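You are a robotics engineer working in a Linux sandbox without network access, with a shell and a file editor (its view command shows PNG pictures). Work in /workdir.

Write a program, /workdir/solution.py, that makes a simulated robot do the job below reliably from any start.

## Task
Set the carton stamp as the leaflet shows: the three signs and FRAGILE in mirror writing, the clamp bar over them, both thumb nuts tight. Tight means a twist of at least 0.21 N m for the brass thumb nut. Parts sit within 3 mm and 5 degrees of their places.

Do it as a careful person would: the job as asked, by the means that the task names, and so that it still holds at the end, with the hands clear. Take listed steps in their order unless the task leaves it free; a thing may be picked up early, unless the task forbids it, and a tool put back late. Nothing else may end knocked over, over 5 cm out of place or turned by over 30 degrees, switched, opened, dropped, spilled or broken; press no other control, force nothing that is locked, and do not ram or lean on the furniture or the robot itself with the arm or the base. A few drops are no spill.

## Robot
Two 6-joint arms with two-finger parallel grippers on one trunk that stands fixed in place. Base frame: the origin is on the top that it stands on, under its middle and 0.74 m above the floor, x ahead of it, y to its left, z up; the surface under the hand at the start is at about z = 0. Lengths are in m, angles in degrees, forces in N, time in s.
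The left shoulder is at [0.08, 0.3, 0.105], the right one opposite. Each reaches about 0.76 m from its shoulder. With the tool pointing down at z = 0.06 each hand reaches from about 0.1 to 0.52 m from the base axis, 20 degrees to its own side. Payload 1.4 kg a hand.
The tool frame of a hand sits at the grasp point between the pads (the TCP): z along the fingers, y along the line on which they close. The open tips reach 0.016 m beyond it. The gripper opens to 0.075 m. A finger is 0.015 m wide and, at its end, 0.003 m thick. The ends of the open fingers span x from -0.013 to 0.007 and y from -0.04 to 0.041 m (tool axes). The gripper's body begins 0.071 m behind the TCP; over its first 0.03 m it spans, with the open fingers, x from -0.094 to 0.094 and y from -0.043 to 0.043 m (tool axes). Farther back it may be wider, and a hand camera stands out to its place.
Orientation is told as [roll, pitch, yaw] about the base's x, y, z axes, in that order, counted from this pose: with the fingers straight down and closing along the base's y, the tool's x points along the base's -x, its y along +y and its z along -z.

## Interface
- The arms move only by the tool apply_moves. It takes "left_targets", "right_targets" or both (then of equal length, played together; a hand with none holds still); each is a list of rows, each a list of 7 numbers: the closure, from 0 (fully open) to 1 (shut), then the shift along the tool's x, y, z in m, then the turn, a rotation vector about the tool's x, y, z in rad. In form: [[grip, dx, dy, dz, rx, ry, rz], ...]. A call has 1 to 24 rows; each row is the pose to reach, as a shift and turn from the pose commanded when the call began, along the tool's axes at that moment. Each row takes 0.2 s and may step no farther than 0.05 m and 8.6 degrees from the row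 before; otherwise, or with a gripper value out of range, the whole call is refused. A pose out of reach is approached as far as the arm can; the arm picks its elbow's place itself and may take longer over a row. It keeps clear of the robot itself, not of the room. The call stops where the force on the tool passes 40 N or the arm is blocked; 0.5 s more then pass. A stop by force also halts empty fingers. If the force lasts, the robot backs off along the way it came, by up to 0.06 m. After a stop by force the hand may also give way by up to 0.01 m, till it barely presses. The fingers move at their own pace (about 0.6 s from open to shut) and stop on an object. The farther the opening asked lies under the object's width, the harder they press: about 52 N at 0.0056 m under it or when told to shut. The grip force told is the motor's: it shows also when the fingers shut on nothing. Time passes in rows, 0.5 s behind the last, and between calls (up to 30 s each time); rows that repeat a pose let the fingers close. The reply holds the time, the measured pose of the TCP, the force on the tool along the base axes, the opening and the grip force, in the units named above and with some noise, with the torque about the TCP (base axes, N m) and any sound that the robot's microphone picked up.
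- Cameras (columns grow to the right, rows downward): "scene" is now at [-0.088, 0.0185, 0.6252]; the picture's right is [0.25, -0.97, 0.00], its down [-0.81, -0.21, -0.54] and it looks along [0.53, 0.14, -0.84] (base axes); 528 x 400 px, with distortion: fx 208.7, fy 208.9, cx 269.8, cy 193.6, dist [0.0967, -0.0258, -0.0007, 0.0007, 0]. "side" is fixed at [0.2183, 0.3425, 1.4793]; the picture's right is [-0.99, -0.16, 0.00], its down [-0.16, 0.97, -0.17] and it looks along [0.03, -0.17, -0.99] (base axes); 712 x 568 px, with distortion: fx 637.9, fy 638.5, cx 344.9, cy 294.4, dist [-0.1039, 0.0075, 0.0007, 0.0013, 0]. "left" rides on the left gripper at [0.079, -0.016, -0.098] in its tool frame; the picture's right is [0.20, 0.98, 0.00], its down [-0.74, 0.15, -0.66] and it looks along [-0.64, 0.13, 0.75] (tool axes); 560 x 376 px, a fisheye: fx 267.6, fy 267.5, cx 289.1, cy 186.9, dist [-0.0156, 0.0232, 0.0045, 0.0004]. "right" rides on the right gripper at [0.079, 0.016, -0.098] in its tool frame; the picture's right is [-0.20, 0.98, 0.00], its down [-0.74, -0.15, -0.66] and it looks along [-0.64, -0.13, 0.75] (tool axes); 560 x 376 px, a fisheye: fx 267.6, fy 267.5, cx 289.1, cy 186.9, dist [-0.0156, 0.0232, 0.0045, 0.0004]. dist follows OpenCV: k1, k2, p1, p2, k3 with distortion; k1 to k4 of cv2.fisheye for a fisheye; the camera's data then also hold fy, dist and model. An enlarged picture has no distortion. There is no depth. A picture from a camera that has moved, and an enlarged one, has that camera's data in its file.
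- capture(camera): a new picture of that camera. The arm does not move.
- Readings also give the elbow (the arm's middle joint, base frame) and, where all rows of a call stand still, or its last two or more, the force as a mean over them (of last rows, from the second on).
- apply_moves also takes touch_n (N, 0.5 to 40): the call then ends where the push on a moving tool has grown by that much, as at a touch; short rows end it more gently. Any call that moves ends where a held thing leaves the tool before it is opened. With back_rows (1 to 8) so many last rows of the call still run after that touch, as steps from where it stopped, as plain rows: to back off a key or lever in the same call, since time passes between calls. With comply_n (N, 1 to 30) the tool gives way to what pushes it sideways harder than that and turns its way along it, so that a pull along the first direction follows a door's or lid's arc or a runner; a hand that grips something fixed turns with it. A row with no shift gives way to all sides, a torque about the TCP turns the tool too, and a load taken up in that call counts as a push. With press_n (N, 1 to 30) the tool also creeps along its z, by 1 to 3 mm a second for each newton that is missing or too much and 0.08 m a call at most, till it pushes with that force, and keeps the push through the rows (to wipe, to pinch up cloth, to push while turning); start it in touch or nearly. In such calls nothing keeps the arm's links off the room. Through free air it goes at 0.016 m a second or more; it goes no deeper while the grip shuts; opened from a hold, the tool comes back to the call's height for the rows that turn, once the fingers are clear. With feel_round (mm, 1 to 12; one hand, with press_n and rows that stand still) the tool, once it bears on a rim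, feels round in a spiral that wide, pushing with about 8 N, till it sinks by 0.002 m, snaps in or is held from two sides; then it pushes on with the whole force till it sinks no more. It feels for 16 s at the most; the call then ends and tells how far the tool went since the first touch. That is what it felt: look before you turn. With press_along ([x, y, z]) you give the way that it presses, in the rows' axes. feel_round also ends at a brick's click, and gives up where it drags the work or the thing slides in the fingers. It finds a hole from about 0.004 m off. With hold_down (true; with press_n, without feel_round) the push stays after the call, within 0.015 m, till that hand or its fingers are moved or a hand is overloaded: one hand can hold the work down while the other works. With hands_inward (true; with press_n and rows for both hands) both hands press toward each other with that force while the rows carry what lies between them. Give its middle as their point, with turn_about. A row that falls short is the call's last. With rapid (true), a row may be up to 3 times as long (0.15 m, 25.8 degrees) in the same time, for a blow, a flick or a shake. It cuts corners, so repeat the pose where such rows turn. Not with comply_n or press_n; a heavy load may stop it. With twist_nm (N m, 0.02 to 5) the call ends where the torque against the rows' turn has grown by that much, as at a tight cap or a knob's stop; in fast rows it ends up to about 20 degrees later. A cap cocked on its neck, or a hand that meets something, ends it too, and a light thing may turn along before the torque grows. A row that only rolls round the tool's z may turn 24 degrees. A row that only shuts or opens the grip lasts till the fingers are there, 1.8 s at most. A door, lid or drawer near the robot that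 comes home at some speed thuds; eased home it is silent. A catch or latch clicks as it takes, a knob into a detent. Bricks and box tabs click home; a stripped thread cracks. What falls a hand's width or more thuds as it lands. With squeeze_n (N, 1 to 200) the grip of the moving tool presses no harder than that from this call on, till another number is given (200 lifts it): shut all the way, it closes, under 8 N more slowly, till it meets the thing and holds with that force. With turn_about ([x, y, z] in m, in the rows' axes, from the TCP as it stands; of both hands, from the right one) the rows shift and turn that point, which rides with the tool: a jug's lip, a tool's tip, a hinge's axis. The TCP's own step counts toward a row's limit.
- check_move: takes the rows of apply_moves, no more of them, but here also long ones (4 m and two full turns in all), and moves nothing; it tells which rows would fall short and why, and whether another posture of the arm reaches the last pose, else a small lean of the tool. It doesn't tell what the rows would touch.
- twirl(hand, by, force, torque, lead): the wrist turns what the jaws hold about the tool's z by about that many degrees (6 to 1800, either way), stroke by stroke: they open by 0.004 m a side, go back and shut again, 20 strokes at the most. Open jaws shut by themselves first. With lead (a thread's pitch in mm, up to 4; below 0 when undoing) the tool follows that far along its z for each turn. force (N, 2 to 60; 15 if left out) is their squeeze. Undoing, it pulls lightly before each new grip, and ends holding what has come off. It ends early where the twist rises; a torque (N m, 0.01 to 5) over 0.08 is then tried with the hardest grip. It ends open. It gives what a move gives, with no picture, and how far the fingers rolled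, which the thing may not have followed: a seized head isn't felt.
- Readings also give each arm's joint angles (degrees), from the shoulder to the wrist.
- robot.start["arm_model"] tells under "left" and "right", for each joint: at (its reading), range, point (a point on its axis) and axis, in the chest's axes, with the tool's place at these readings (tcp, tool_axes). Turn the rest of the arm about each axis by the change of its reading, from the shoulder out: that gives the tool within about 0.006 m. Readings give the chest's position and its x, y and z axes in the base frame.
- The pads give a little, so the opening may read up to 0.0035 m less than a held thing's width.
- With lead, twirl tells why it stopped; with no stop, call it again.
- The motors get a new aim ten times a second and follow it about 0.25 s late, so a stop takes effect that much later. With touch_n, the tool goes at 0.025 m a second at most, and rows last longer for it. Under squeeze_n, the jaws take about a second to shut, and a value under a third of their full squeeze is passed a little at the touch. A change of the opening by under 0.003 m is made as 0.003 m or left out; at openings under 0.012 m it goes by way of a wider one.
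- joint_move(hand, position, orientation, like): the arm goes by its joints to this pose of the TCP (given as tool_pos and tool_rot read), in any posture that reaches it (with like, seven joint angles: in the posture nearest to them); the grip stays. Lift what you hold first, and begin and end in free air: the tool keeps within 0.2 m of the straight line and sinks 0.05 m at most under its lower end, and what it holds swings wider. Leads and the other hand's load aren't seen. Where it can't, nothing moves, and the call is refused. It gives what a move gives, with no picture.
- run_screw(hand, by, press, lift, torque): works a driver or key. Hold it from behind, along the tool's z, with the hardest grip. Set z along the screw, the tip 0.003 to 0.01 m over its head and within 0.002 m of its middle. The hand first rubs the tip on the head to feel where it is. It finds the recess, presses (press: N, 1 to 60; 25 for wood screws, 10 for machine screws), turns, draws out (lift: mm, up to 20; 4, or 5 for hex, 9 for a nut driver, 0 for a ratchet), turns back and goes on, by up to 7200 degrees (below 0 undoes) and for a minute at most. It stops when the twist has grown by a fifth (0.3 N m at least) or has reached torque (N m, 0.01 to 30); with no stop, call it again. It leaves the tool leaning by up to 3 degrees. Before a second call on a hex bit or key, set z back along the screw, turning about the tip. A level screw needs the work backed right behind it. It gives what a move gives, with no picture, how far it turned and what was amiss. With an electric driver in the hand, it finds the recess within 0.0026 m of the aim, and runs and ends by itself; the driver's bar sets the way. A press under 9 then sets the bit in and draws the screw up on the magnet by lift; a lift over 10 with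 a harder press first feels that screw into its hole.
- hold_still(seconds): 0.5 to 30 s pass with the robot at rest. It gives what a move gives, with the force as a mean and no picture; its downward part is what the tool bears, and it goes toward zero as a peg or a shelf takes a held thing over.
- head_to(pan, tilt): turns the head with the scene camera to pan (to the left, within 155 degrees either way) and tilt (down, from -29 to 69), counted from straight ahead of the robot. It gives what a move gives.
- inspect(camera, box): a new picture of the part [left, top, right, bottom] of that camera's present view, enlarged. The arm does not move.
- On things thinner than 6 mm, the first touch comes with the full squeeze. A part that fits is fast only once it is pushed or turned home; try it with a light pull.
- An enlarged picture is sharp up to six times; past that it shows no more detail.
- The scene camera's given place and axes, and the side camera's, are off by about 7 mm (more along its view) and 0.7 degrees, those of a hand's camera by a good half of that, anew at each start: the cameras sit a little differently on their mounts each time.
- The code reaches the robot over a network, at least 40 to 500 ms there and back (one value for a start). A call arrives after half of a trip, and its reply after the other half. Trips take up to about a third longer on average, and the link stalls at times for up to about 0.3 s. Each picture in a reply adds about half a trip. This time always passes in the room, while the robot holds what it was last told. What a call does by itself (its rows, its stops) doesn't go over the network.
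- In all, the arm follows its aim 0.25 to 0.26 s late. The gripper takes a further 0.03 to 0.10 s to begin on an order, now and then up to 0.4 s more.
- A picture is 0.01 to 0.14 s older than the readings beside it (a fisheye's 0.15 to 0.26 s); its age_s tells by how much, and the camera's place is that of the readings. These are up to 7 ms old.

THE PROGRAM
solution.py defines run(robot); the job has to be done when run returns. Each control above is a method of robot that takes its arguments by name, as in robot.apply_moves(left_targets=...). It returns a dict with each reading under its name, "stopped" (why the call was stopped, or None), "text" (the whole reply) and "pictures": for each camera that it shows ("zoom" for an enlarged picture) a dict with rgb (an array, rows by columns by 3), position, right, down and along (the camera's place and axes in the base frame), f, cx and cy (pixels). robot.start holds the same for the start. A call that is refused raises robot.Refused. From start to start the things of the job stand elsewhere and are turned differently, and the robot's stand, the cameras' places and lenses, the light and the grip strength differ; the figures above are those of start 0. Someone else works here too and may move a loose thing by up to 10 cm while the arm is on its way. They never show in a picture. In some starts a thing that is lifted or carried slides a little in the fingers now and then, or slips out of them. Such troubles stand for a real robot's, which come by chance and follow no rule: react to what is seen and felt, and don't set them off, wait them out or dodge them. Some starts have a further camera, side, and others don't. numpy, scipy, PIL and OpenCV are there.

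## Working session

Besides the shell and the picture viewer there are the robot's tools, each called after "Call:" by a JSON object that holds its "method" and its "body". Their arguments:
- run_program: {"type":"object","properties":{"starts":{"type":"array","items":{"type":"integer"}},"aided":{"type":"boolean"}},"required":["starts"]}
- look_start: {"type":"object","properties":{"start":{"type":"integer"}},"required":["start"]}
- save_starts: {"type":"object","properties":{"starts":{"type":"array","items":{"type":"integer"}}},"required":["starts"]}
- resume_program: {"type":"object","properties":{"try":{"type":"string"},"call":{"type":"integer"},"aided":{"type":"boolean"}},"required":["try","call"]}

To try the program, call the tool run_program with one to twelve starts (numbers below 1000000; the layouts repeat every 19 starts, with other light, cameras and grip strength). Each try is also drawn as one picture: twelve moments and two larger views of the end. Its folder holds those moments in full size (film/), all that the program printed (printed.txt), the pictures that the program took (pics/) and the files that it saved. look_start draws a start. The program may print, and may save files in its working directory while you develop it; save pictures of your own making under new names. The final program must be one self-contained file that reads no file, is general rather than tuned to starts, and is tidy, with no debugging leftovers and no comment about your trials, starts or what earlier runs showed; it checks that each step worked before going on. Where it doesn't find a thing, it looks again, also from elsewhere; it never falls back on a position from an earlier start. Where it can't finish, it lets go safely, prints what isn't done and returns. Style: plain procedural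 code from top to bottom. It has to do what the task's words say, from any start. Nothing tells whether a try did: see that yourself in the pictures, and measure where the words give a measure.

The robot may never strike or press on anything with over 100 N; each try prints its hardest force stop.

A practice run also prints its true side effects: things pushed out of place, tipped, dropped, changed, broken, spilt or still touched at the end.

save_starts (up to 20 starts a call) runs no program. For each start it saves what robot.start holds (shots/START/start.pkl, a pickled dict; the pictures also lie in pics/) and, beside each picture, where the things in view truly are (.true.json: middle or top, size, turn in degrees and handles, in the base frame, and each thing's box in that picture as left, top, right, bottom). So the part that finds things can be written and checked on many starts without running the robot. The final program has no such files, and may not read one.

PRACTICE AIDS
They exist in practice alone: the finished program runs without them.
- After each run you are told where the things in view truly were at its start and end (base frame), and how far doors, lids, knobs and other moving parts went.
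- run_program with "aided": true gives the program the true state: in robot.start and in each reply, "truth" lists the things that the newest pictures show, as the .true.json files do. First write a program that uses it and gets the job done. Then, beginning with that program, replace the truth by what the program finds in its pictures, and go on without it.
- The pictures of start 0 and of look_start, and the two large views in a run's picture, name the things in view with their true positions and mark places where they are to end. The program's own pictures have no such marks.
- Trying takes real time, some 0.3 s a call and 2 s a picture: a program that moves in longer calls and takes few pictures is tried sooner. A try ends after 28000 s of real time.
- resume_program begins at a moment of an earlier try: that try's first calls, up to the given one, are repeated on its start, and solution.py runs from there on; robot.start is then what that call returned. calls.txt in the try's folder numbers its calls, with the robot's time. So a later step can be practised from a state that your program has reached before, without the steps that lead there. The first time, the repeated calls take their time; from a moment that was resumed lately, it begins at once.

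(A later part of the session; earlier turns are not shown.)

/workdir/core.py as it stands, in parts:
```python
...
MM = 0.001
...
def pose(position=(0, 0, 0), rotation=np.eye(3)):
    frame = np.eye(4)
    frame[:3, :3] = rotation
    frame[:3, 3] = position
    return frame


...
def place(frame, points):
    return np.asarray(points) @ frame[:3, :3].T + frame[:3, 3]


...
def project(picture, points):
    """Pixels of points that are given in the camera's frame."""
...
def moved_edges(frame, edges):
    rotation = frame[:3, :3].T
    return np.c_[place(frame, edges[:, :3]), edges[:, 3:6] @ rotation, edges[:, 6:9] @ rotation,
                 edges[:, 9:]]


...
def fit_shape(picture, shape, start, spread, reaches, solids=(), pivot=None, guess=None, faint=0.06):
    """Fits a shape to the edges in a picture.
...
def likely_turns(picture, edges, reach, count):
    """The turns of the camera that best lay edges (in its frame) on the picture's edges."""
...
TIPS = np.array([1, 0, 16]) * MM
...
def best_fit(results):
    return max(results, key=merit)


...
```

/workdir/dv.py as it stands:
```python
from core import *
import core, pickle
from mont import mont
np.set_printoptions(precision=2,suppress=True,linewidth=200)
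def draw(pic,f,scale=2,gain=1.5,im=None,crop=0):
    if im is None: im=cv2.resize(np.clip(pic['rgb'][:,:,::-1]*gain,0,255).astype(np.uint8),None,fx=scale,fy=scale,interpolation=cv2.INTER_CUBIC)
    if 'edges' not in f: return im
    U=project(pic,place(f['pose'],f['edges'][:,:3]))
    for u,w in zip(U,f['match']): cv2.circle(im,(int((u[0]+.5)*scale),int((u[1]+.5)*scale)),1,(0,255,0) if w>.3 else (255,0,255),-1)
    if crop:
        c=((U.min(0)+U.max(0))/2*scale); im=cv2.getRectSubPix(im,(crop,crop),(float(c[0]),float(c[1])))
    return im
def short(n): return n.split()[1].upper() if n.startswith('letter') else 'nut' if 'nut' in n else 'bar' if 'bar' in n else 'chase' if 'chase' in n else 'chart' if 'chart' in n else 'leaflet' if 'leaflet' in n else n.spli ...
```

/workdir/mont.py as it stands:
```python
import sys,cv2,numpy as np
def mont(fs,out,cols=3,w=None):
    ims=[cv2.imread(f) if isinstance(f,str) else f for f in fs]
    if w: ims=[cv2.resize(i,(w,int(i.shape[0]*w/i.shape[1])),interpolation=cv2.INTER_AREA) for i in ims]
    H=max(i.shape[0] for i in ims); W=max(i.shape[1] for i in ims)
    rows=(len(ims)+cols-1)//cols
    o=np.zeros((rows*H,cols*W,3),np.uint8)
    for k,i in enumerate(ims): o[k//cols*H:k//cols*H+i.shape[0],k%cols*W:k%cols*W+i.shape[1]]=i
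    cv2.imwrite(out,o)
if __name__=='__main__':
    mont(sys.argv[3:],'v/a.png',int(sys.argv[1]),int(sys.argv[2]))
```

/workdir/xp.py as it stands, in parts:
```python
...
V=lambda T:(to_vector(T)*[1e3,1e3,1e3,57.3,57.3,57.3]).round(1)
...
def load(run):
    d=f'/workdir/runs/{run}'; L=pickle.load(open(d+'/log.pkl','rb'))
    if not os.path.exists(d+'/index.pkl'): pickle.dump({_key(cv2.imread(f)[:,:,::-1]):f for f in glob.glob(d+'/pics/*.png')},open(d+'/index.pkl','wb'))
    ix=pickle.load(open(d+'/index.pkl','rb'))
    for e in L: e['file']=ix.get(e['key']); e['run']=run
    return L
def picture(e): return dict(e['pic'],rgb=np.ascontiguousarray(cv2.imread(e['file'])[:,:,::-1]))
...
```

```bash
cd /workdir && grep -n "def draw" -A12 dv.py | head -30; cat > t36.py <<'E'
from xp import *
def fit(e,reach=45):
    picture_=picture(e); width=e['arm']['width']
    shape = functools.partial(fingertip_edges, width)
    start = inv(picture_["in_tool"])
    turns = likely_turns(picture_, moved_edges(start, shape(picture_["in_tool"][:3, 3])), reach, 3)
    best = best_fit(fit_shape(picture_, shape, start, [5 * MM] * 3 + [0.3] * 3, [14, 8, 5, 3, 2], pivot=start @ pose(TIPS), guess=each @ start) for each in turns)
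    return picture_,shape,start,best
if __name__=='__main__':
  ims=[]
  for e in [e for e in load('044_start106') if e['by']=='measure_camera'][:6]:
    p,shape,start,b=fit(e); print(e['arm']['name'],round(b['share'],2),V(inv(start@pose(TIPS))@b['pose']@pose(TIPS)),p['rgb'].shape,e['arm']['width'])
    im=np.ascontiguousarray(np.clip(p['rgb'][...,::-1]*1.5,0,255).astype(np.uint8))
    for T,c in ((start,(255,0,0)),(b['pose'],(0,255,0))):
        for u,v in project(p,place(T,shape(inv(T)[:3,3])[:,:3])): cv2.circle(im,(int(u),int(v)),1,c,-1)
    ims.append(cv2.resize(im,(480,480)))
  cv2.imwrite('v/a.png',np.vstack([np.hstack(ims[:3]),np.hstack(ims[3:])]))
E
python3 t36.py
```

```text
5:def draw(pic,f,scale=2,gain=1.5,im=None,crop=0):
6-    if im is None: im=cv2.resize(np.clip(pic['rgb'][:,:,::-1]*gain,0,255).astype(np.uint8),None,fx=scale,fy=scale,interpolation=cv2.INTER_CUBIC)
7-    if 'edges' not in f: return im
8-    U=project(pic,place(f['pose'],f['edges'][:,:3]))
9-    for u,w in zip(U,f['match']): cv2.circle(im,(int((u[0]+.5)*scale),int((u[1]+.5)*scale)),1,(0,255,0) if w>.3 else (255,0,255),-1)
10-    if crop:
11-        c=((U.min(0)+U.max(0))/2*scale); im=cv2.getRectSubPix(im,(crop,crop),(float(c[0]),float(c[1])))
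12-    return im
13-def short(n): return n.split()[1].upper() if n.startswith('letter') else 'nut' if 'nut' in n else 'bar' if 'bar' in n else 'chase' if 'chase' in n else 'chart' if 'chart' in n else 'leaflet' if 'leaflet' in n else n.split()[0]
left 0.75 [ 1.9 -2.8 -2.6  0.1 -0.2 -0.1] (560, 560, 3) 0.075
right 0.4 [ 2.9 -0.4 -1.7 -0.2 -0.1  0.1] (560, 560, 3) 0.075
right 0.4 [ 2.1 -1.2  0.3 -0.2 -0.1  0. ] (560, 560, 3) 0.075
right 0.41 [ 3.5 -0.3 -2.2 -0.1 -0.   0.1] (560, 560, 3) 0.075
right 0.37 [ 2.1 -1.3  0.3 -0.  -0.  -0. ] (560, 560, 3) 0.075
right 0.41 [ 2.9  3.1 -0.9  0.1 -0.1 -0. ] (560, 560, 3) 0.075
```

View /workdir/v/a.png

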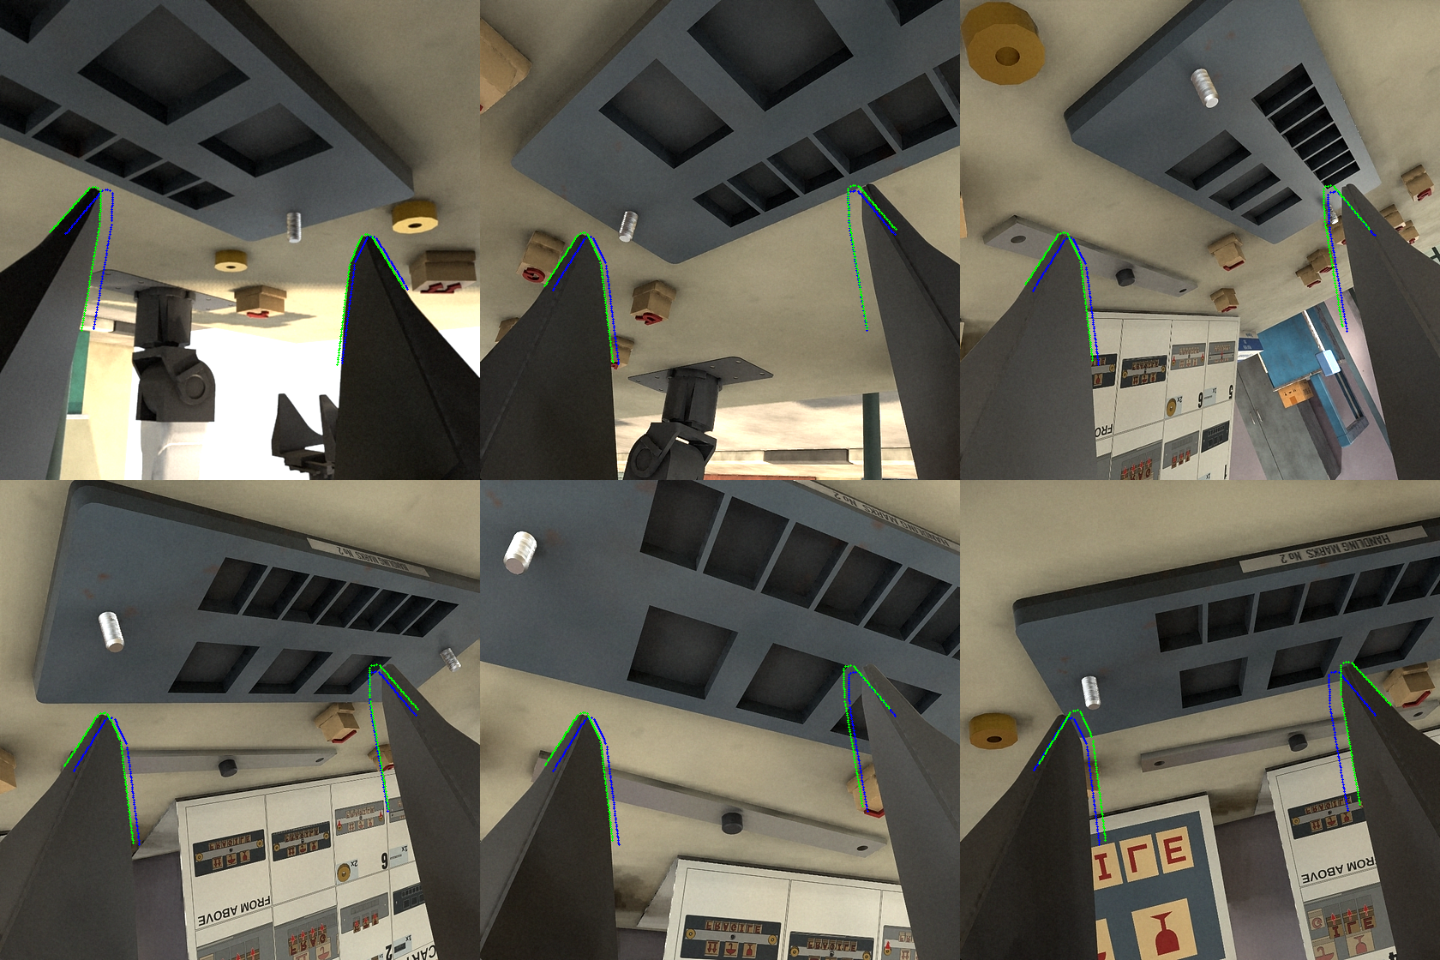

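```bash
cd /workdir && ls && cat build.sh && cat src/p7_see.py && cat t36.py
```

```text
__pycache__
blk1.py
blk2.py
blk3.py
blk4.py
build.sh
ch1.py
core.py
dev_solution.py
dev_truth.py
dv.py
ed.py
exlib.py
final.py
fit.py
g1.py
g2.py
geo.py
km.py
m1.py
m2.py
m3.py
m4.py
m5.py
m6.py
m7.py
m8.py
m9.py
mkfinal.py
mont.py
pics
runs
shots
solution.py
src
start0
t1.py
t10.py
t11.py
t12.py
t13.py
t14.py
t15.py
t16.py
t17.py
t18.py
t19.py
t2.py
t20.py
t21.py
t22.py
t23.py
t24.py
t25.py
t26.py
t27.py
t28.py
t29.py
t3.py
t30.py
t31.py
t32.py
t33.py
t34.py
t35.py
t36.py
t4.py
t5.py
t6.py
t7.py
t8.py
t9.py
v
xp.py
#!/bin/sh
cd /workdir && python3 - <<'P'
import glob
open('core.py','w').write('\n'.join(open(f).read().rstrip('\n')+'\n\n' for f in sorted(glob.glob('src/p*.py'))).rstrip('\n')+'\n')
P
# ---------------------------------------------------------------- the hand cameras


def mount(arm, errors=None):
    """The hand camera's true pose in the tool frame."""
    errors = arm["errors"] if errors is None else errors
    return pose(TIPS) @ from_vector(errors[15:]) @ pose(-TIPS) @ arm["camera"]


def shoot(arm, focus=None, span=0.07):
    """A picture of the hand camera; with focus, an enlarged one, span wide at that point of the tool frame."""
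    name, lens, swivel = arm["name"], arm["lens"], np.eye(4)
    if focus is None:
        picture = arm["robot"].capture(camera=name)["pictures"][name]
    else:
        point = place(inv(arm["camera"]), focus)
        half = np.clip(span / 2 / norm(point) * lens["f"], 45, 150)
        centre = np.clip(project(lens, point), half, np.array(lens["rgb"].shape[1::-1]) - half)
        box = np.int32(np.r_[centre - half, centre + half]).tolist()
        picture = arm["robot"].inspect(camera=name, box=box)["pictures"]["zoom"]
        swivel[:3, :3] = (inv(arm["read"] @ arm["told_camera"]) @ camera_pose(picture))[:3, :3]
    joints = joint_angles(arm, camera_pose(picture) @ inv(arm["told_camera"] @ swivel))
    in_tool = mount(arm) @ swivel
    solids = hand_solids(arm["width"])
    if arm["holds"] and focus is None:
        solids += [place(arm["held"], corners) for corners in part_solids(arm["holds"])]
    covers = [place(inv(in_tool), corners) for corners in solids]
    return dict(picture, joints=joints, swivel=swivel, in_tool=in_tool, covers=covers,
                eye=true_tool(arm, joints) @ in_tool, doubt=(2 * MM, 0.5))


def measure_camera(arm):
    """Measures from the open fingertips where the camera sits on the hand."""
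    picture = shoot(arm, TIPS - (0, 0, 0.01), 0.115)
    shape = functools.partial(fingertip_edges, arm["width"])
    start = inv(picture["in_tool"])
    turns = likely_turns(picture, moved_edges(start, shape(picture["in_tool"][:3, 3])), 45, 3)
    best = best_fit(fit_shape(picture, shape, start, [5 * MM] * 3 + [0.3] * 3, [14, 8, 5, 3, 2],
                              pivot=start @ pose(TIPS), guess=each @ start) for each in turns)
    if best["share"] < 0.65:
        return False
    arm["camera"] = inv(picture["swivel"] @ best["pose"])
    return True


def fit_errors(arm, chase):
    """Finds the arm's errors that best explain its sights of the chase."""
    def misses(scaled):
        errors = scaled * ERROR_SIZES
        found = [scaled]
        for joints, seen in arm["sights"]:
            miss = to_vector(inv(chase) @ true_tool(arm, joints, errors) @ mount(arm, errors) @ seen)
            found.append(miss / np.repeat([0.5 * MM, np.radians(0.15)], 3) * 0.2 / norm(seen[:3, 3]))
        return np.concatenate(found)

    fit = least_squares(misses, arm["errors"] / ERROR_SIZES, loss="soft_l1", f_scale=2.0, xtol=1e-4)
    arm["errors"] = fit.x * ERROR_SIZES
    arm["from_world"] = inv(from_vector(arm["errors"][:6]))
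    return abs(fit.fun[len(ERROR_SIZES):]).reshape(-1, 6).max(1)


def sight_chase(picture, chase):
    """Fits the empty chase in a picture whose eye is only roughly known. The pose is in its frame."""
    start = inv(picture["eye"]) @ chase
    edges = moved_edges(start, chase_edges(inv(start)[:3, 3]))
    turns = likely_turns(picture, edges[~hidden(edges[:, :3], np.zeros(3), picture["covers"])], 50, 6)
    return best_fit(fit_shape(picture, chase_edges, each @ start, [0.015] * 3 + [4] * 3, [12, 8, 5, 3, 2, 2],
                              picture["covers"]) for each in turns)
from xp import *
def fit(e,reach=45):
    picture_=picture(e); width=e['arm']['width']
    shape = functools.partial(fingertip_edges, width)
    start = inv(picture_["in_tool"])
    turns = likely_turns(picture_, moved_edges(start, shape(picture_["in_tool"][:3, 3])), reach, 3)
    best = best_fit(fit_shape(picture_, shape, start, [5 * MM] * 3 + [0.3] * 3, [14, 8, 5, 3, 2], pivot=start @ pose(TIPS), guess=each @ start) for each in turns)
    return picture_,shape,start,best
if __name__=='__main__':
  ims=[]
  for e in [e for e in load('044_start106') if e['by']=='measure_camera'][:6]:
    p,shape,start,b=fit(e); print(e['arm']['name'],round(b['share'],2),V(inv(start@pose(TIPS))@b['pose']@pose(TIPS)),p['rgb'].shape,e['arm']['width'])
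    im=np.ascontiguousarray(np.clip(p['rgb'][...,::-1]*1.5,0,255).astype(np.uint8))
    for T,c in ((start,(255,0,0)),(b['pose'],(0,255,0))):
        for u,v in project(p,place(T,shape(inv(T)[:3,3])[:,:3])): cv2.circle(im,(int(u),int(v)),1,c,-1)
    ims.append(cv2.resize(im,(480,480)))
  cv2.imwrite('v/a.png',np.vstack([np.hstack(ims[:3]),np.hstack(ims[3:])]))
```

```bash
cd /workdir && cat src/p2_math.py && cat src/p8_plan.py && cat xp.py && cat solution.py | head -50
```

```text
# ---------------------------------------------------------------- poses and cameras


def turn(axis, degrees):
    """Rotation matrix about the axis "x", "y" or "z"."""
    return cv2.Rodrigues(np.eye(3)["xyz".index(axis)] * np.radians(degrees))[0]


def pose(position=(0, 0, 0), rotation=np.eye(3)):
    frame = np.eye(4)
    frame[:3, :3] = rotation
    frame[:3, 3] = position
    return frame


def flat_pose(x, y, yaw=0.0, z=0.0):
    return pose((x, y, z), turn("z", yaw))


def yaw_of(frame):
    return np.degrees(np.arctan2(frame[1, 0] - frame[0, 1], frame[0, 0] + frame[1, 1]))


def tilt_of(frame):
    return np.degrees(np.arccos(np.clip(frame[2, 2], -1, 1)))


def wrap(degrees, period=360):
    return (degrees + period / 2) % period - period / 2


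def raised(frame, height):
    return pose((0, 0, height)) @ frame


def from_vector(vector):
    """Pose from a shift and a rotation vector in rad."""
    return pose(vector[:3], cv2.Rodrigues(np.array(vector[3:], float))[0])


def to_vector(frame):
    return np.r_[frame[:3, 3], Rotation.from_matrix(frame[:3, :3]).as_rotvec()]


def place(frame, points):
    return np.asarray(points) @ frame[:3, :3].T + frame[:3, 3]


def unit(vectors):
    return vectors / (norm(vectors, axis=-1, keepdims=True) + 1e-12)


def camera_pose(picture):
    """The camera's pose in the base frame as the robot tells it."""
    axes = np.array([picture["right"], picture["down"], picture["along"]]).T
    return pose(picture["position"], Rotation.from_matrix(axes).as_matrix())


def project(picture, points):
    """Pixels of points that are given in the camera's frame."""
    x, y, z = points[..., 0], points[..., 1], points[..., 2]
    if picture.get("model") == "fisheye":
        k = picture["dist"]
        radius = np.hypot(x, y) + 1e-12
        angle = np.arctan2(radius, z)
        a2 = angle * angle
        scale = angle * (1 + a2 * (k[0] + a2 * (k[1] + a2 * (k[2] + a2 * k[3])))) / radius
        a, b = x * scale, y * scale
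    else:
        a, b = x / np.maximum(z, 1e-4), y / np.maximum(z, 1e-4)
        if picture.get("model") == "radial":
            k = picture["dist"]
            r2 = np.minimum(a * a + b * b, 3.5)
            scale = 1 + r2 * (k[0] + r2 * (k[1] + r2 * k[4]))
            a, b = (a * scale + 2 * k[2] * a * b + k[3] * (r2 + 2 * a * a),
                    b * scale + k[2] * (r2 + 2 * b * b) + 2 * k[3] * a * b)
    return np.stack([picture["f"] * a + picture["cx"],
                     picture.get("fy", picture["f"]) * b + picture["cy"]], -1)


def in_picture(picture, pixels, border=3):
    height, width = picture["rgb"].shape[:2]
    u, v = pixels[..., 0], pixels[..., 1]
    inside = (u > border) & (v > border) & (u < width - 1 - border) & (v < height - 1 - border)
    if picture.get("model") == "fisheye":
        inside &= np.hypot(u - picture["cx"], v - picture["cy"]) < 1.04 * picture["f"]
    return inside


def smoothed(picture):
    if "smooth" not in picture:
        sigma = 0.7 if "model" in picture else 1.0
        picture["smooth"] = cv2.GaussianBlur(picture["rgb"].astype(np.float32), (0, 0), sigma)
    return picture["smooth"]


def sample(image, pixels):
    pixels = np.clip(pixels, -10, 10000).astype(np.float32)
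    return cv2.remap(image, pixels[..., 0], pixels[..., 1], cv2.INTER_LINEAR,
                     borderMode=cv2.BORDER_REPLICATE)


# ---------------------------------------------------------------- fitting shapes to edges
# An edge point is a row: place (3), tangent (3), outward direction (3), the mix of red, green
# and blue that grows outward across the edge (3; zeros for any change), and a weight.

ANY = (0, 0, 0)
BRIGHTER = (0.2, 0.4, 0.4)
LESS_RED = (-0.3, 1.0, 0.0)
LESS_YELLOW = (-1.2, 0.0, 1.4)


def line_edges(start, end, outward, colour, step, trim=0.0, weight=1.0):
    start, end = np.array(start, float), np.array(end, float)
    length = norm(end - start)
    count = max(round((length - 2 * trim) / step), 1)
    along = trim + (np.arange(count) + 0.5) / count * (length - 2 * trim)
    tangent = (end - start) / length
    rest = np.r_[tangent, outward, colour, weight]
    return np.c_[start + along[:, None] * tangent, np.tile(rest, (count, 1))]


def rectangle_edges(centre, half_x, half_y, colour, step, trim, weight=1.0):
    x, y = np.array([half_x, 0, 0]), np.array([0, half_y, 0])
    return np.vstack([line_edges(centre + out - side, centre + out + side, unit(out), colour, step,
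                                 trim, weight) for out, side in ((x, y), (-x, y), (y, x), (-y, x))])


def circle_edges(centre, radius, colour, count, weight=1.0):
    angles = np.arange(count) * 2 * np.pi / count
    outward = np.c_[np.cos(angles), np.sin(angles), 0 * angles]
    tangent = np.c_[-outward[:, 1], outward[:, 0], 0 * angles]
    rest = np.tile(np.r_[colour, weight], (count, 1))
    return np.c_[centre + radius * outward, tangent, outward, rest]


def box_edges(half, low, high, rounding, eye, colour, step, creases=False, weight=1.0):
    """The outline of a box with rounded edges as seen from eye, on request with its creases."""
    middle = np.array([0, 0, (low + high) / 2])
    core = np.r_[half, (high - low) / 2] - rounding
    found = []
    for a, b, c in ((0, 1, 2), (1, 0, 2), (2, 0, 1)):
        for sign_b, sign_c in itertools.product((-1, 1), repeat=2):
            tangent, face_b, face_c = np.eye(3)[a], np.eye(3)[b] * sign_b, np.eye(3)[c] * sign_c
            centre = middle + face_b * core[b] + face_c * core[c]
            facing = [(eye - centre) @ face > 0 for face in (face_b, face_c)]
            if facing[0] != facing[1]:
                bulge = unit(np.cross(tangent, eye - centre))
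                bulge *= np.sign(bulge @ (face_b + face_c))
                outward, mix = bulge, colour
            elif facing[0] and creases:
                bulge, outward, mix = unit(face_b + face_c), face_b - face_c, ANY
            else:
                continue
            centre = centre + bulge * rounding
            found.append(line_edges(centre - tangent * core[a], centre + tangent * core[a], outward,
                                    mix, step, 0.5 * MM, weight))
    return np.vstack(found)


def outline_edges(corners, eye, colour, step, trim=0.0, weight=1.0):
    """The outline of a convex solid as seen from eye."""
    hull = ConvexHull(corners)
    facing = hull.equations @ np.r_[eye, 1] > 0
    found = [np.zeros((0, 13))]
    for face, side in zip(*np.nonzero(facing[:, None] & ~facing[hull.neighbors])):
        start, end = corners[np.delete(hull.simplices[face], side)]
        outward = unit(np.cross(end - start, eye - start))
        outward *= np.sign(outward @ (start - corners.mean(0)))
        found.append(line_edges(start, end, outward, colour, step, trim, weight))
    return np.vstack(found)


def moved_edges(frame, edges):
    rotation = frame[:3, :3].T
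    return np.c_[place(frame, edges[:, :3]), edges[:, 3:6] @ rotation, edges[:, 6:9] @ rotation,
                 edges[:, 9:]]


def box_corners(low, high):
    return np.array(list(itertools.product(*zip(low, high))), float)


def hidden(points, eye, solids):
    """Which points lie behind or in one of the convex solids, each given by its corners."""
    behind = np.zeros(len(points), bool)
    for corners in solids:
        planes = ConvexHull(corners).equations
        start = points @ planes[:, :3].T + planes[:, 3]
        rate = (eye - points) @ planes[:, :3].T
        meet = -start / np.where(abs(rate) < 1e-12, 1e-12, rate)
        enter = np.where(rate < 0, meet, 0).max(1)
        leave = np.where(rate >= 0, meet, 1).min(1)
        behind |= np.maximum(enter, 0) < np.minimum(leave, 1)
    return behind


def edge_pixels(picture, edges):
    """Pixels, tangents and outward normals of edges that are given in the camera's frame."""
    pixels = project(picture, edges[:, :3])
    tangents = unit(project(picture, edges[:, :3] + 1e-4 * edges[:, 3:6]) - pixels)
    outward = project(picture, edges[:, :3] + 1e-4 * edges[:, 6:9]) - pixels
    normals = np.c_[tangents[:, 1], -tangents[:, 0]]
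    normals[(normals * outward).sum(1) < 0] *= -1
    return pixels, tangents, normals


def edge_strength(change, level, colour):
    """Relative change of colour per pixel, of the kind that each edge point expects."""
    wanted = (change * colour).sum(-1)
    return np.where(colour.any(-1), wanted, norm(change, axis=-1) * 0.58) / (level + 12)


def fit_shape(picture, shape, start, spread, reaches, solids=(), pivot=None, guess=None, faint=0.06):
    """Fits a shape to the edges in a picture.

    shape(eye) gives the edge points seen from eye. start is the expected pose in the camera's
    frame and spread its uncertainty (3 shifts in m, 3 turns in degrees) about the pivot frame.
    Each of reaches is one search across the edges, in pixels. solids hide what lies behind them.
    The result holds the pose, the share of the edge points that were met, and their number.
    """
    pivot = start if pivot is None else pivot
    local = inv(pivot) @ start
    spread = np.maximum(np.r_[spread[:3], np.radians(spread[3:])], 1e-6)
    state = np.zeros(6) if guess is None else to_vector(inv(pivot) @ guess @ inv(local))
    image = smoothed(picture)
    result = dict(pose=start, share=0.0, met=0.0)
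    for reach in reaches:
        frame = pivot @ from_vector(state) @ local
        edges = shape(inv(frame)[:3, 3])
        seen = moved_edges(frame, edges)
        usable = in_picture(picture, project(picture, seen[:, :3]))
        usable &= ~hidden(seen[:, :3], np.zeros(3), solids)
        if usable.sum() < 8:
            return result
        edges, seen = edges[usable], seen[usable]
        pixels, tangents, normals = edge_pixels(picture, seen)
        offsets = np.arange(-reach - 1.5, reach + 1.6, 0.5)
        across = pixels[:, None] + offsets[:, None] * normals[:, None]
        profile = sum(sample(image, across + k * tangents[:, None]) for k in range(-2, 3)) / 5
        level = profile[:, 2:-2].mean(-1)
        strength = edge_strength((profile[:, 4:] - profile[:, :-4]) / 2, level, edges[:, None, 9:12])
        slope = strength * (level + 12)
        before, here, after = slope[:, :-2], slope[:, 1:-1], slope[:, 2:]
        peaks = (here >= before) & (here > after) & (here > 0)
        places = offsets[3:-3] + 0.25 * (before - after) / np.minimum(before - 2 * here + after, -1e-6)
        quality = np.where(peaks, np.tanh(strength[:, 1:-1] / faint) ** 2, 0)
        points, index = place(local, edges[:, :3]), np.arange(len(edges))
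        finest = max(0.6, 0.17 * MM * picture["f"] / norm(frame[:3, 3]))
        for width in np.maximum(reach * np.array([0.6, 0.4, 0.3, 0.25]), finest):
            shifts = [((project(picture, place(pivot @ from_vector(state + nudge), points)) - pixels)
                       * normals).sum(1) for nudge in np.r_[np.zeros((1, 6)), 1e-5 * np.eye(6)]]
            jacobian = (np.array(shifts[1:]) - shifts[0]).T / 1e-5
            misses = places - shifts[0][:, None]
            matches = quality * np.exp(-0.5 * (misses / width) ** 2)
            best = matches.argmax(1)
            miss, match = misses[index, best], matches[index, best]
            weights = match * edges[:, 12] / max(width, 1.0) ** 2 / 2
            information = jacobian.T @ (jacobian * weights[:, None]) + np.diag(spread ** -2)
            state = state + np.linalg.solve(information, jacobian.T @ (weights * miss) - state / spread ** 2)
        met = match @ edges[:, 12]
        result = dict(pose=pivot @ from_vector(state) @ local, share=met / edges[:, 12].sum(), met=met)
    return result


def likely_turns(picture, edges, reach, count):
    """The turns of the camera that best lay edges (in its frame) on the picture's edges."""
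    pixels, _, normals = edge_pixels(picture, edges)
    image = cv2.GaussianBlur(smoothed(picture), (0, 0), 1.3)
    rows, columns = np.indices(image.shape[:2])
    valid = in_picture(picture, np.dstack([columns, rows]))[..., None]
    level = image.mean(-1, keepdims=True) + 12
    border = ((2 * reach + 2,) * 2,) * 2 + ((0, 0),)
    by_u, by_v = (np.pad(cv2.Sobel(image, cv2.CV_32F, *order) / 8 * valid / level, border)
                  for order in ((1, 0), (0, 1)))
    size = 2 * reach + 1
    votes = np.zeros((size, size), np.float32)
    near = ((pixels > -reach) & (pixels < np.array(image.shape[1::-1]) + reach)).all(1)
    for (u, v), normal, edge in zip(np.round(pixels[near]).astype(int) + reach + 2,
                                    normals[near].astype(np.float32), edges[near].astype(np.float32)):
        change = by_u[v:v + size, u:u + size] * normal[0] + by_v[v:v + size, u:u + size] * normal[1]
        strength = change @ edge[9:12] if edge[9:12].any() else abs(change[..., 1])
        votes += edge[12] * np.clip(strength, -0.025, 0.05)
    turns = []
    for _ in range(count):
        v, u = np.unravel_index(votes.argmax(), votes.shape)
        cv2.circle(votes, (int(u), int(v)), 6, -1e9, -1)
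        turns.append(from_vector(np.array([0, 0, 0, reach - v, u - reach, 0]) / picture["f"]))
    return turns

# ---------------------------------------------------------------- moving about

CARRY_Z = 0.05
# The cards at the back stand at least this far behind the chase's middle, and they lean away
# from the robot by this many m for each m of height.
CARDS_BEHIND, CARD_SLOPE = 0.135, 0.7
STAND_ROOM, POLE_ROOM = 0.2, 0.19


@functools.cache
def hand_points(opening):
    """Points all over the fingers, then on the gripper's body and the camera, in the tool frame."""
    heights = np.r_[np.arange(FINGER[0][0], -8, -2), -12, -20, -35, -58]
    sections = np.array([np.interp(-heights, [-s[0] for s in FINGER], column) for column in zip(*FINGER)]).T
    fingers = [(x, sign * (opening / 2 / MM + y), z) for z, low, high, thickness in sections
               for x in np.linspace(low, high, 5) for y in (0.3, thickness) for sign in (1, -1)]
    body = box_corners((-94, -50, -101), (10, 50, -71))
    camera = box_corners((65, -38, -125), (105, 38, -85))
    return np.vstack([fingers, body, camera]) * MM


def reach_back(tool, opening=FULL_OPENING):
    """How far ahead a leaning card must stand to be clear of the hand."""
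    return (place(tool, hand_points(opening)) @ (1, 0, -CARD_SLOPE)).max()


def drawn_in(world, arm, tool):
    """The nearest pose that is well clear of the arm's stand, the head's pole and the cards."""
    outward = (tool[:3, 3] - shoulder(arm)) * (1, 1, 0)
    radius, outward = norm(outward), unit(outward)
    tool = pose(outward * max(STAND_ROOM - radius, 0)) @ tool
    tool = pose((max(POLE_ROOM - norm(tool[:2, 3]), 0), 0, 0)) @ tool
    for _ in np.arange(STAND_ROOM, radius, 0.005):
        joints = joints_for(arm, tool)
        if reach_back(tool) < world["back"] and joints[2] > 28 and joints[3] < JOINT_HIGH[3] - 2:
            break
        tool = pose(-0.005 * outward) @ tool
    return tool


def way_to(world, arm, end):
    """Joint waypoints from the present aim to a true pose, swinging round the arm's stand."""
    start = aimed(arm)
    step = to_vector(inv(start) @ end)
    if norm(step[:3]) < 0.06 and np.degrees(norm(step[3:])) < 20:
        return straight(arm, start, end)
    ends = [drawn_in(world, arm, tool) for tool in (start, end)]
    joints = [joint_angles(arm, tool) for tool in ends]
    offsets = [tool[:3, 3] - shoulder(arm) for tool in ends]
    polar = np.array([(np.degrees(np.arctan2(y, x)), np.hypot(x, y), z) for x, y, z in offsets])
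    middle = []
    for share in np.linspace(0, 1, 17):
        angle, radius, height = polar[0] + share * (polar[1] - polar[0])
        rotation = tool_pose(arm, joints[0] + share * (joints[1] - joints[0]))[:3, :3]
        tool = pose(shoulder(arm) + turn("z", angle) @ (radius, 0, height), rotation)
        middle.append(joints_for(arm, drawn_in(world, arm, tool)))
    return straight(arm, start, ends[0]) + middle + straight(arm, ends[1], end)


def sinking(arm, start, end, stride):
    """Rows straight down, led by the lag so that the arm comes to rest at end."""
    waypoints = np.array(straight(arm, start, end))
    waypoints[:, [0, 4, 5]] = waypoints[-1, [0, 4, 5]]
    return paced(arm, waypoints + SINKING * LAG, stride)


def approach_path(world, arm, target, drop=0.0):
    """Rows that bring the tool to rest at target, sinking the last drop straight down.

    Every joint comes from the same side each time, so that its friction leaves the same lag.
    """
    top = raised(target, drop)
    goal, ready = joints_for(arm, target), joints_for(arm, top)
    ready[[0, 4, 5]] = goal[[0, 4, 5]]
    wound = ready - SINKING * np.maximum(2.2 * SLACK - abs(goal - ready), 0)
    path = paced(arm, way_to(world, arm, true_tool(arm, wound)))
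    path += path[-1:] + paced(arm, [wound, ready + SINKING * LAG], 0.012)
    if drop:
        path += sinking(arm, top, target, 0.012)
    return path + path[-1:]


def approach(world, arm, target, drop=0.0, **options):
    if arm["adrift"]:
        set_aim(arm)
    return play(arm, approach_path(world, arm, target, drop), **options)


def travel(world, arm, target):
    if arm["adrift"]:
        set_aim(arm)
    return play(arm, paced(arm, way_to(world, arm, target)))


def rise(arm, height):
    """Lifts the hand straight up by height, also if something stops it on the way."""
    end = aimed(arm)[2, 3] + height
    for _ in range(3):
        start = aimed(arm)
        play(arm, paced(arm, straight(arm, start, raised(start, end - start[2, 3])), 0.02))
        if not arm["reply"]["stopped"]:
            break


def hand_pose(position, yaw, pitch=0.0, roll=0.0):
    return pose(position, turn("z", yaw) @ turn("y", pitch) @ turn("x", roll) @ DOWN)


def park(world, arm):
    """Swings the arm out to its own side, clear of the other one."""
    if not arm["parked"]:
        swing = 80 * arm["side"]
        travel(world, arm, hand_pose(shoulder(arm) + turn("z", swing) @ (0.22, 0, 0.02), swing))
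        arm["parked"] = True


def make_way(world, arm):
    for other in world["arms"]:
        if other is not arm:
            park(world, other)


def take_turn(world, arm):
    make_way(world, arm)
    arm["parked"] = False


def viewing_pose(arm, point, yaw, pitch, roll, distance):
    """The tool pose at which the camera sees point just past the fingertips."""
    tool = hand_pose((0, 0, 0), yaw, pitch, roll)
    sight = arm["camera"][:3, 3] + distance * unit(np.array([-0.4, 0, 1]))
    return pose(point - place(tool, sight)) @ tool


def can_hover(world, arm, tool):
    """Whether the hand can wait at this pose, high above everything, with room to spare."""
    return (tool[2, 3] > 0.1 and tool[1, 3] * arm["side"] > -0.14 and joint_room(arm, tool) > 9
            and np.allclose(drawn_in(world, arm, tool), tool))


def calibration_poses(world, arm, count):
    """Views of the chase from postures that differ as much as can be."""
    options = itertools.product((-0.06, 0, 0.06), range(-180, 180, 30), (-32, -16, 0), (-15, 0, 15), (0.24, 0.3))
    tools = [viewing_pose(arm, place(world["chase"], (0, y, 0)), *view) for y, *view in options]
    tools = [tool for tool in tools if can_hover(world, arm, tool)]
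    joints = np.array([joints_for(arm, tool) for tool in tools]) * (1.5, 1, 1, 1, 1.5, 0.5)
    chosen = [int(norm(joints - joints.mean(0), axis=1).argmin())]
    while len(chosen) < count:
        chosen.append(int(norm(joints[:, None] - joints[chosen], axis=2).min(1).argmax()))
    return [tools[k] for k in sorted(chosen, key=lambda k: joints[k, 5])]


def calibrate(world, arm, count):
    """Measures the camera's mount and, from count views, the arm's errors. Tells whether that worked."""
    take_turn(world, arm)
    arm["sights"], mounted = [], False
    for tool in calibration_poses(world, arm, count):
        approach(world, arm, tool)
        mounted = mounted or measure_camera(arm)
        picture = shoot(arm)
        sight = sight_chase(picture, world["chase"])
        print("sight", arm["name"], mounted, round(sight["share"], 2), round(sight["met"]))  # DEV
        if mounted and sight["share"] > 0.5 and sight["met"] > 120:
            arm["sights"].append((picture["joints"], sight["pose"]))
            misses = fit_errors(arm, world["chase"])
            print("calibrated", misses.round(1), (arm["errors"] / ERROR_SIZES).round(1))  # DEV
    return len(arm["sights"]) >= 5 and np.median(misses) < 3


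def anchor(world):
    """Moves the table's frame, which so far follows the head camera, onto the arms' stands."""
    left, right = (place(from_vector(arm["errors"][:6]), shoulder(arm)) for arm in world["arms"])
    x, y, _ = left - right
    middle = flat_pose(shoulder(world["arms"][0])[0], 0, math.degrees(math.atan2(x, y)))
    shift = middle @ flat_pose(*-(left + right)[:2] / 2)
    world["parts"] = {name: shift @ frame for name, frame in world["parts"].items()}
    world["chase"], world["head_error"] = shift @ world["chase"], shift @ world["head_error"]
    for arm in world["arms"]:
        fit_errors(arm, world["chase"])
    print("anchor", (to_vector(shift) * 1e3).round(), (world["chase"][:2, 3] * 1e3).round())  # DEV
from dv import *
import core
V=lambda T:(to_vector(T)*[1e3,1e3,1e3,57.3,57.3,57.3]).round(1)
def dump(w,f='state.pkl'):
    strip=lambda d:{k:v for k,v in d.items() if k not in('robot','reply')}
    def sa(a):
        a=strip(a)
        if 'grasp' in a: a['grasp']={k:v for k,v in a['grasp'].items() if k!='arm'}
        return a
    pickle.dump(dict(strip(w),arms=[sa(a) for a in w['arms']]),open(f,'wb'))
def undump(robot,f):
    w=pickle.load(open(f,'rb')); w['robot']=robot
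    for a in w['arms']:
        a['robot']=robot; a['reply']=robot.start
        if 'grasp' in a: a['grasp']['arm']=a
    return w
def mark(w,tag):
    w['robot'].hold_still(seconds=.5); dump(w,f'state_{tag}.pkl')
import hashlib,sys,copy,os,glob,builtins,time
LOG=[]; STATE={}; CALLS=[]
def _key(rgb): return hashlib.md5(np.ascontiguousarray(rgb).tobytes()).hexdigest()
def _log(kind,pic,arm=None):
    w=STATE.get('w'); fr=sys._getframe(2)
    e=dict(kind=kind,by=fr.f_code.co_name,up=fr.f_back.f_code.co_name,name=fr.f_locals.get('name'),key=_key(pic['rgb']),pic={k:v for k,v in pic.items() if k not in('rgb','smooth')},truth=STATE.get('truth'),clock=STATE.get('clock'))
    if arm: e['arm']=copy.deepcopy({k:v for k,v in arm.items() if k not in('robot','reply','grasp','lens','sights')})
    if w: e.update(parts=copy.deepcopy(w['parts']),lost=copy.deepcopy(w['lost']),done=list(w['done']),chase=w['chase'])
    LOG.append(e)
def install():
    _shoot,_hz,_nw=core.shoot,core.head_zoom,core.new_world
    def shoot(arm,*a,**k): p=_shoot(arm,*a,**k); _log('hand',p,arm); return p
    def head_zoom(w,*a,**k): p=_hz(w,*a,**k); _log('head',p); return p
    def new_world(r): STATE['w']=_nw(r); return STATE['w']
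    core.shoot,core.head_zoom,core.new_world=shoot,head_zoom,new_world
    core.DEV_MARK=lambda w,tag: dump(w,f"state_{tag.replace(' ','_')}.pkl") or core.print('MARK',tag,STATE['n'])
    f=open('trace.txt','w')
    def pr(*a):
        builtins.print(f"[{STATE.get('n',0)} {STATE.get('clock',0):.0f}]",*a,file=f,flush=True)
        if str(a[0]).split(' ')[0].isupper() and a[0] not in('PLAN','MARK','SEARCH') or str(a[0]).startswith(('Not done','The stamp')): builtins.print(f"[{STATE.get('n',0)}]",*a)
    core.print=pr
def forced_slip(robot,f,k):
    arm=[a for a in STATE['w']['arms'] if a['name']+'_targets' in k][0]; key=arm['name']+'_targets'; rows=k[key]; rng=STATE['rng']
    fr=sys._getframe(3); st=[]
    while fr: st.append(fr.f_code.co_name); fr=fr.f_back
    if not(arm['holds'] and len(rows)>4 and ('carry_over' in st or st[:2]==['rise','pick']) and rng.random()<STATE['slip']*len(rows)/24): return f(**k)
    j=int(rng.integers(2,len(rows))); o=max(1-(arm['width']+.012)/FULL_OPENING,0); z=[0.]*6
    f(**{key:rows[:j]}); f(**{key:[[o]+z]*2}); r=f(**{key:[[1.]+z]*3}); STATE['n']+=2
    core.print('FORCED',arm['holds'],(held_pose(dict(arm,read=pose(r[arm['name']+'_tool_pos'],arm['read'][:3,:3])))[:3,3]*1e3).round())
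    return dict(r,stopped='slipped (forced)')
class Spy:
    def __init__(s,r): s._r=r; s.start=r.start; s.Refused=r.Refused
    def __getattr__(s,n):
        f=getattr(s._r,n)
        def g(**k):
            STATE['n']=STATE.get('n',0)+1
            r=forced_slip(s._r,f,k) if n=='apply_moves' and STATE.get('slip') else f(**k)
            STATE['clock']=r.get('clock',STATE.get('clock',0))
            CALLS.append(dict(n=STATE['n'],call=n,args=k,by=sys._getframe(2).f_code.co_name,reply={a:b for a,b in r.items() if a not in('pictures','truth')},aims={a['name']:a['aim'].copy() for a in STATE['w']['arms']} if 'w' in STATE else None))
            if r.get('pictures'): STATE['truth']=r.get('truth')
            if r.get('stopped') and 'torque grew' not in r['stopped'] and 'forced' not in r['stopped']: core.print('STOP',n,r['stopped'][:110])
            if n=='apply_moves' and 'short' in r['text']: core.print('SHORT',[l for l in r['text'].split('\n') if 'short' in l],[r[a+'_force'] for a in('left','right') if a+'_targets' in k])
            if n=='check_move' and 'every row is in reach' not in r['text']: core.print('check',r['text'][:200].replace('\n',' '))
            snd=[l for l in r['text'].split('\n') if 'sound' in l or 'heard' in l]
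            if snd: core.print('SOUND',snd)
            return r
        return g
def dev_run(robot,slip=0):
    install(); STATE.update(slip=slip,rng=np.random.default_rng(int(abs(robot.start['left_tool_pos'][0])*1e4+abs(robot.start['right_tool_pos'][1])*1e5)))
    try: core.run(Spy(robot))
    finally: pickle.dump(LOG,open('log.pkl','wb')); pickle.dump(CALLS,open('calls.pkl','wb'))
def dev_resume(robot,f,fun,n=0):
    install(); STATE['n']=n; STATE['w']=w=undump(Spy(robot),f)
    try: fun(w)
    finally: pickle.dump(LOG,open('log.pkl','wb')); pickle.dump(CALLS,open('calls.pkl','wb'))
def load(run):
    d=f'/workdir/runs/{run}'; L=pickle.load(open(d+'/log.pkl','rb'))
    if not os.path.exists(d+'/index.pkl'): pickle.dump({_key(cv2.imread(f)[:,:,::-1]):f for f in glob.glob(d+'/pics/*.png')},open(d+'/index.pkl','wb'))
    ix=pickle.load(open(d+'/index.pkl','rb'))
    for e in L: e['file']=ix.get(e['key']); e['run']=run
    return L
def picture(e): return dict(e['pic'],rgb=np.ascontiguousarray(cv2.imread(e['file'])[:,:,::-1]))
def drop(w,n,xy,pitch=0,height=.05,roll=0):
    for _ in range(3):
        if n not in w['parts'] and not core.search(w,n): return
        g,goal=core.plan_move(w,n); arm=g['arm']
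        if core.pick(w,n,g): break
    else: return
    if xy is None: xy=core.drawn_in(dict(back=.4),arm,raised(core.held_pose(arm),.03)@inv(arm['held']))[:2,3]
    elif len(xy)==3: xy=place(w['chase'],xy)[:2]
    sw=np.degrees(np.arctan2(*(xy-shoulder(arm)[:2])[::-1]))
    yaws=[yaw_of(goal@g['tool']@pose(rotation=DOWN))]*int(goal[2,3]>0 and not pitch)+[sw+80,sw-80,sw+45,sw-45,sw]
    for yaw in yaws:
        t=hand_pose((0,0,0),yaw,pitch,roll); pts=place(t@arm['held'],box_corners(*part_box(n)))
        t[:3,3]=np.r_[xy-pts[:,:2].mean(0),height-pts[:,2].min()]
        if joint_room(arm,raised(t,.03))>3: break
    else: core.print('NOWAY',n); t=aimed(arm)
    core.approach(w,arm,t,max(.06-height,0)); arm['holds']=None; core.set_grip(arm,g['width']+.012); core.rise(arm,.06)
    core.lose(w,n,t); arm['opening']=FULL_OPENING
    return arm,xy
def views(w,arm,n,xy,k=2):
    sw=np.degrees(np.arctan2(*(xy-shoulder(arm)[:2])[::-1])); pt=np.r_[xy,.015]; c=0
    for yaw in (sw,sw+75,sw-75,sw+40):
        ts=[t for t in (viewing_pose(arm,pt,yaw,p,0,.2) for p in (-10,-25)) if joint_room(arm,t)>5]
        if not ts or c>=k: continue
        c+=1; core.approach(w,arm,ts[0]); name=n; core.shoot(arm)
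        T=[t for t in STATE['truth'] if short(t['name'])==(n if n not in NUTS else 'nut')]
        if T: pt=np.array(min(T,key=lambda t:norm(np.array(t['centre'])-pt))['centre']); core.print('truth',n,pt)
        core.shoot(arm,place(inv(where(arm)),pt),.11)
import sys; sys.path.insert(0,'/workdir')
import xp, core
def run(robot):
    core.do_steps=lambda w: None
    xp.dev_run(robot)
```

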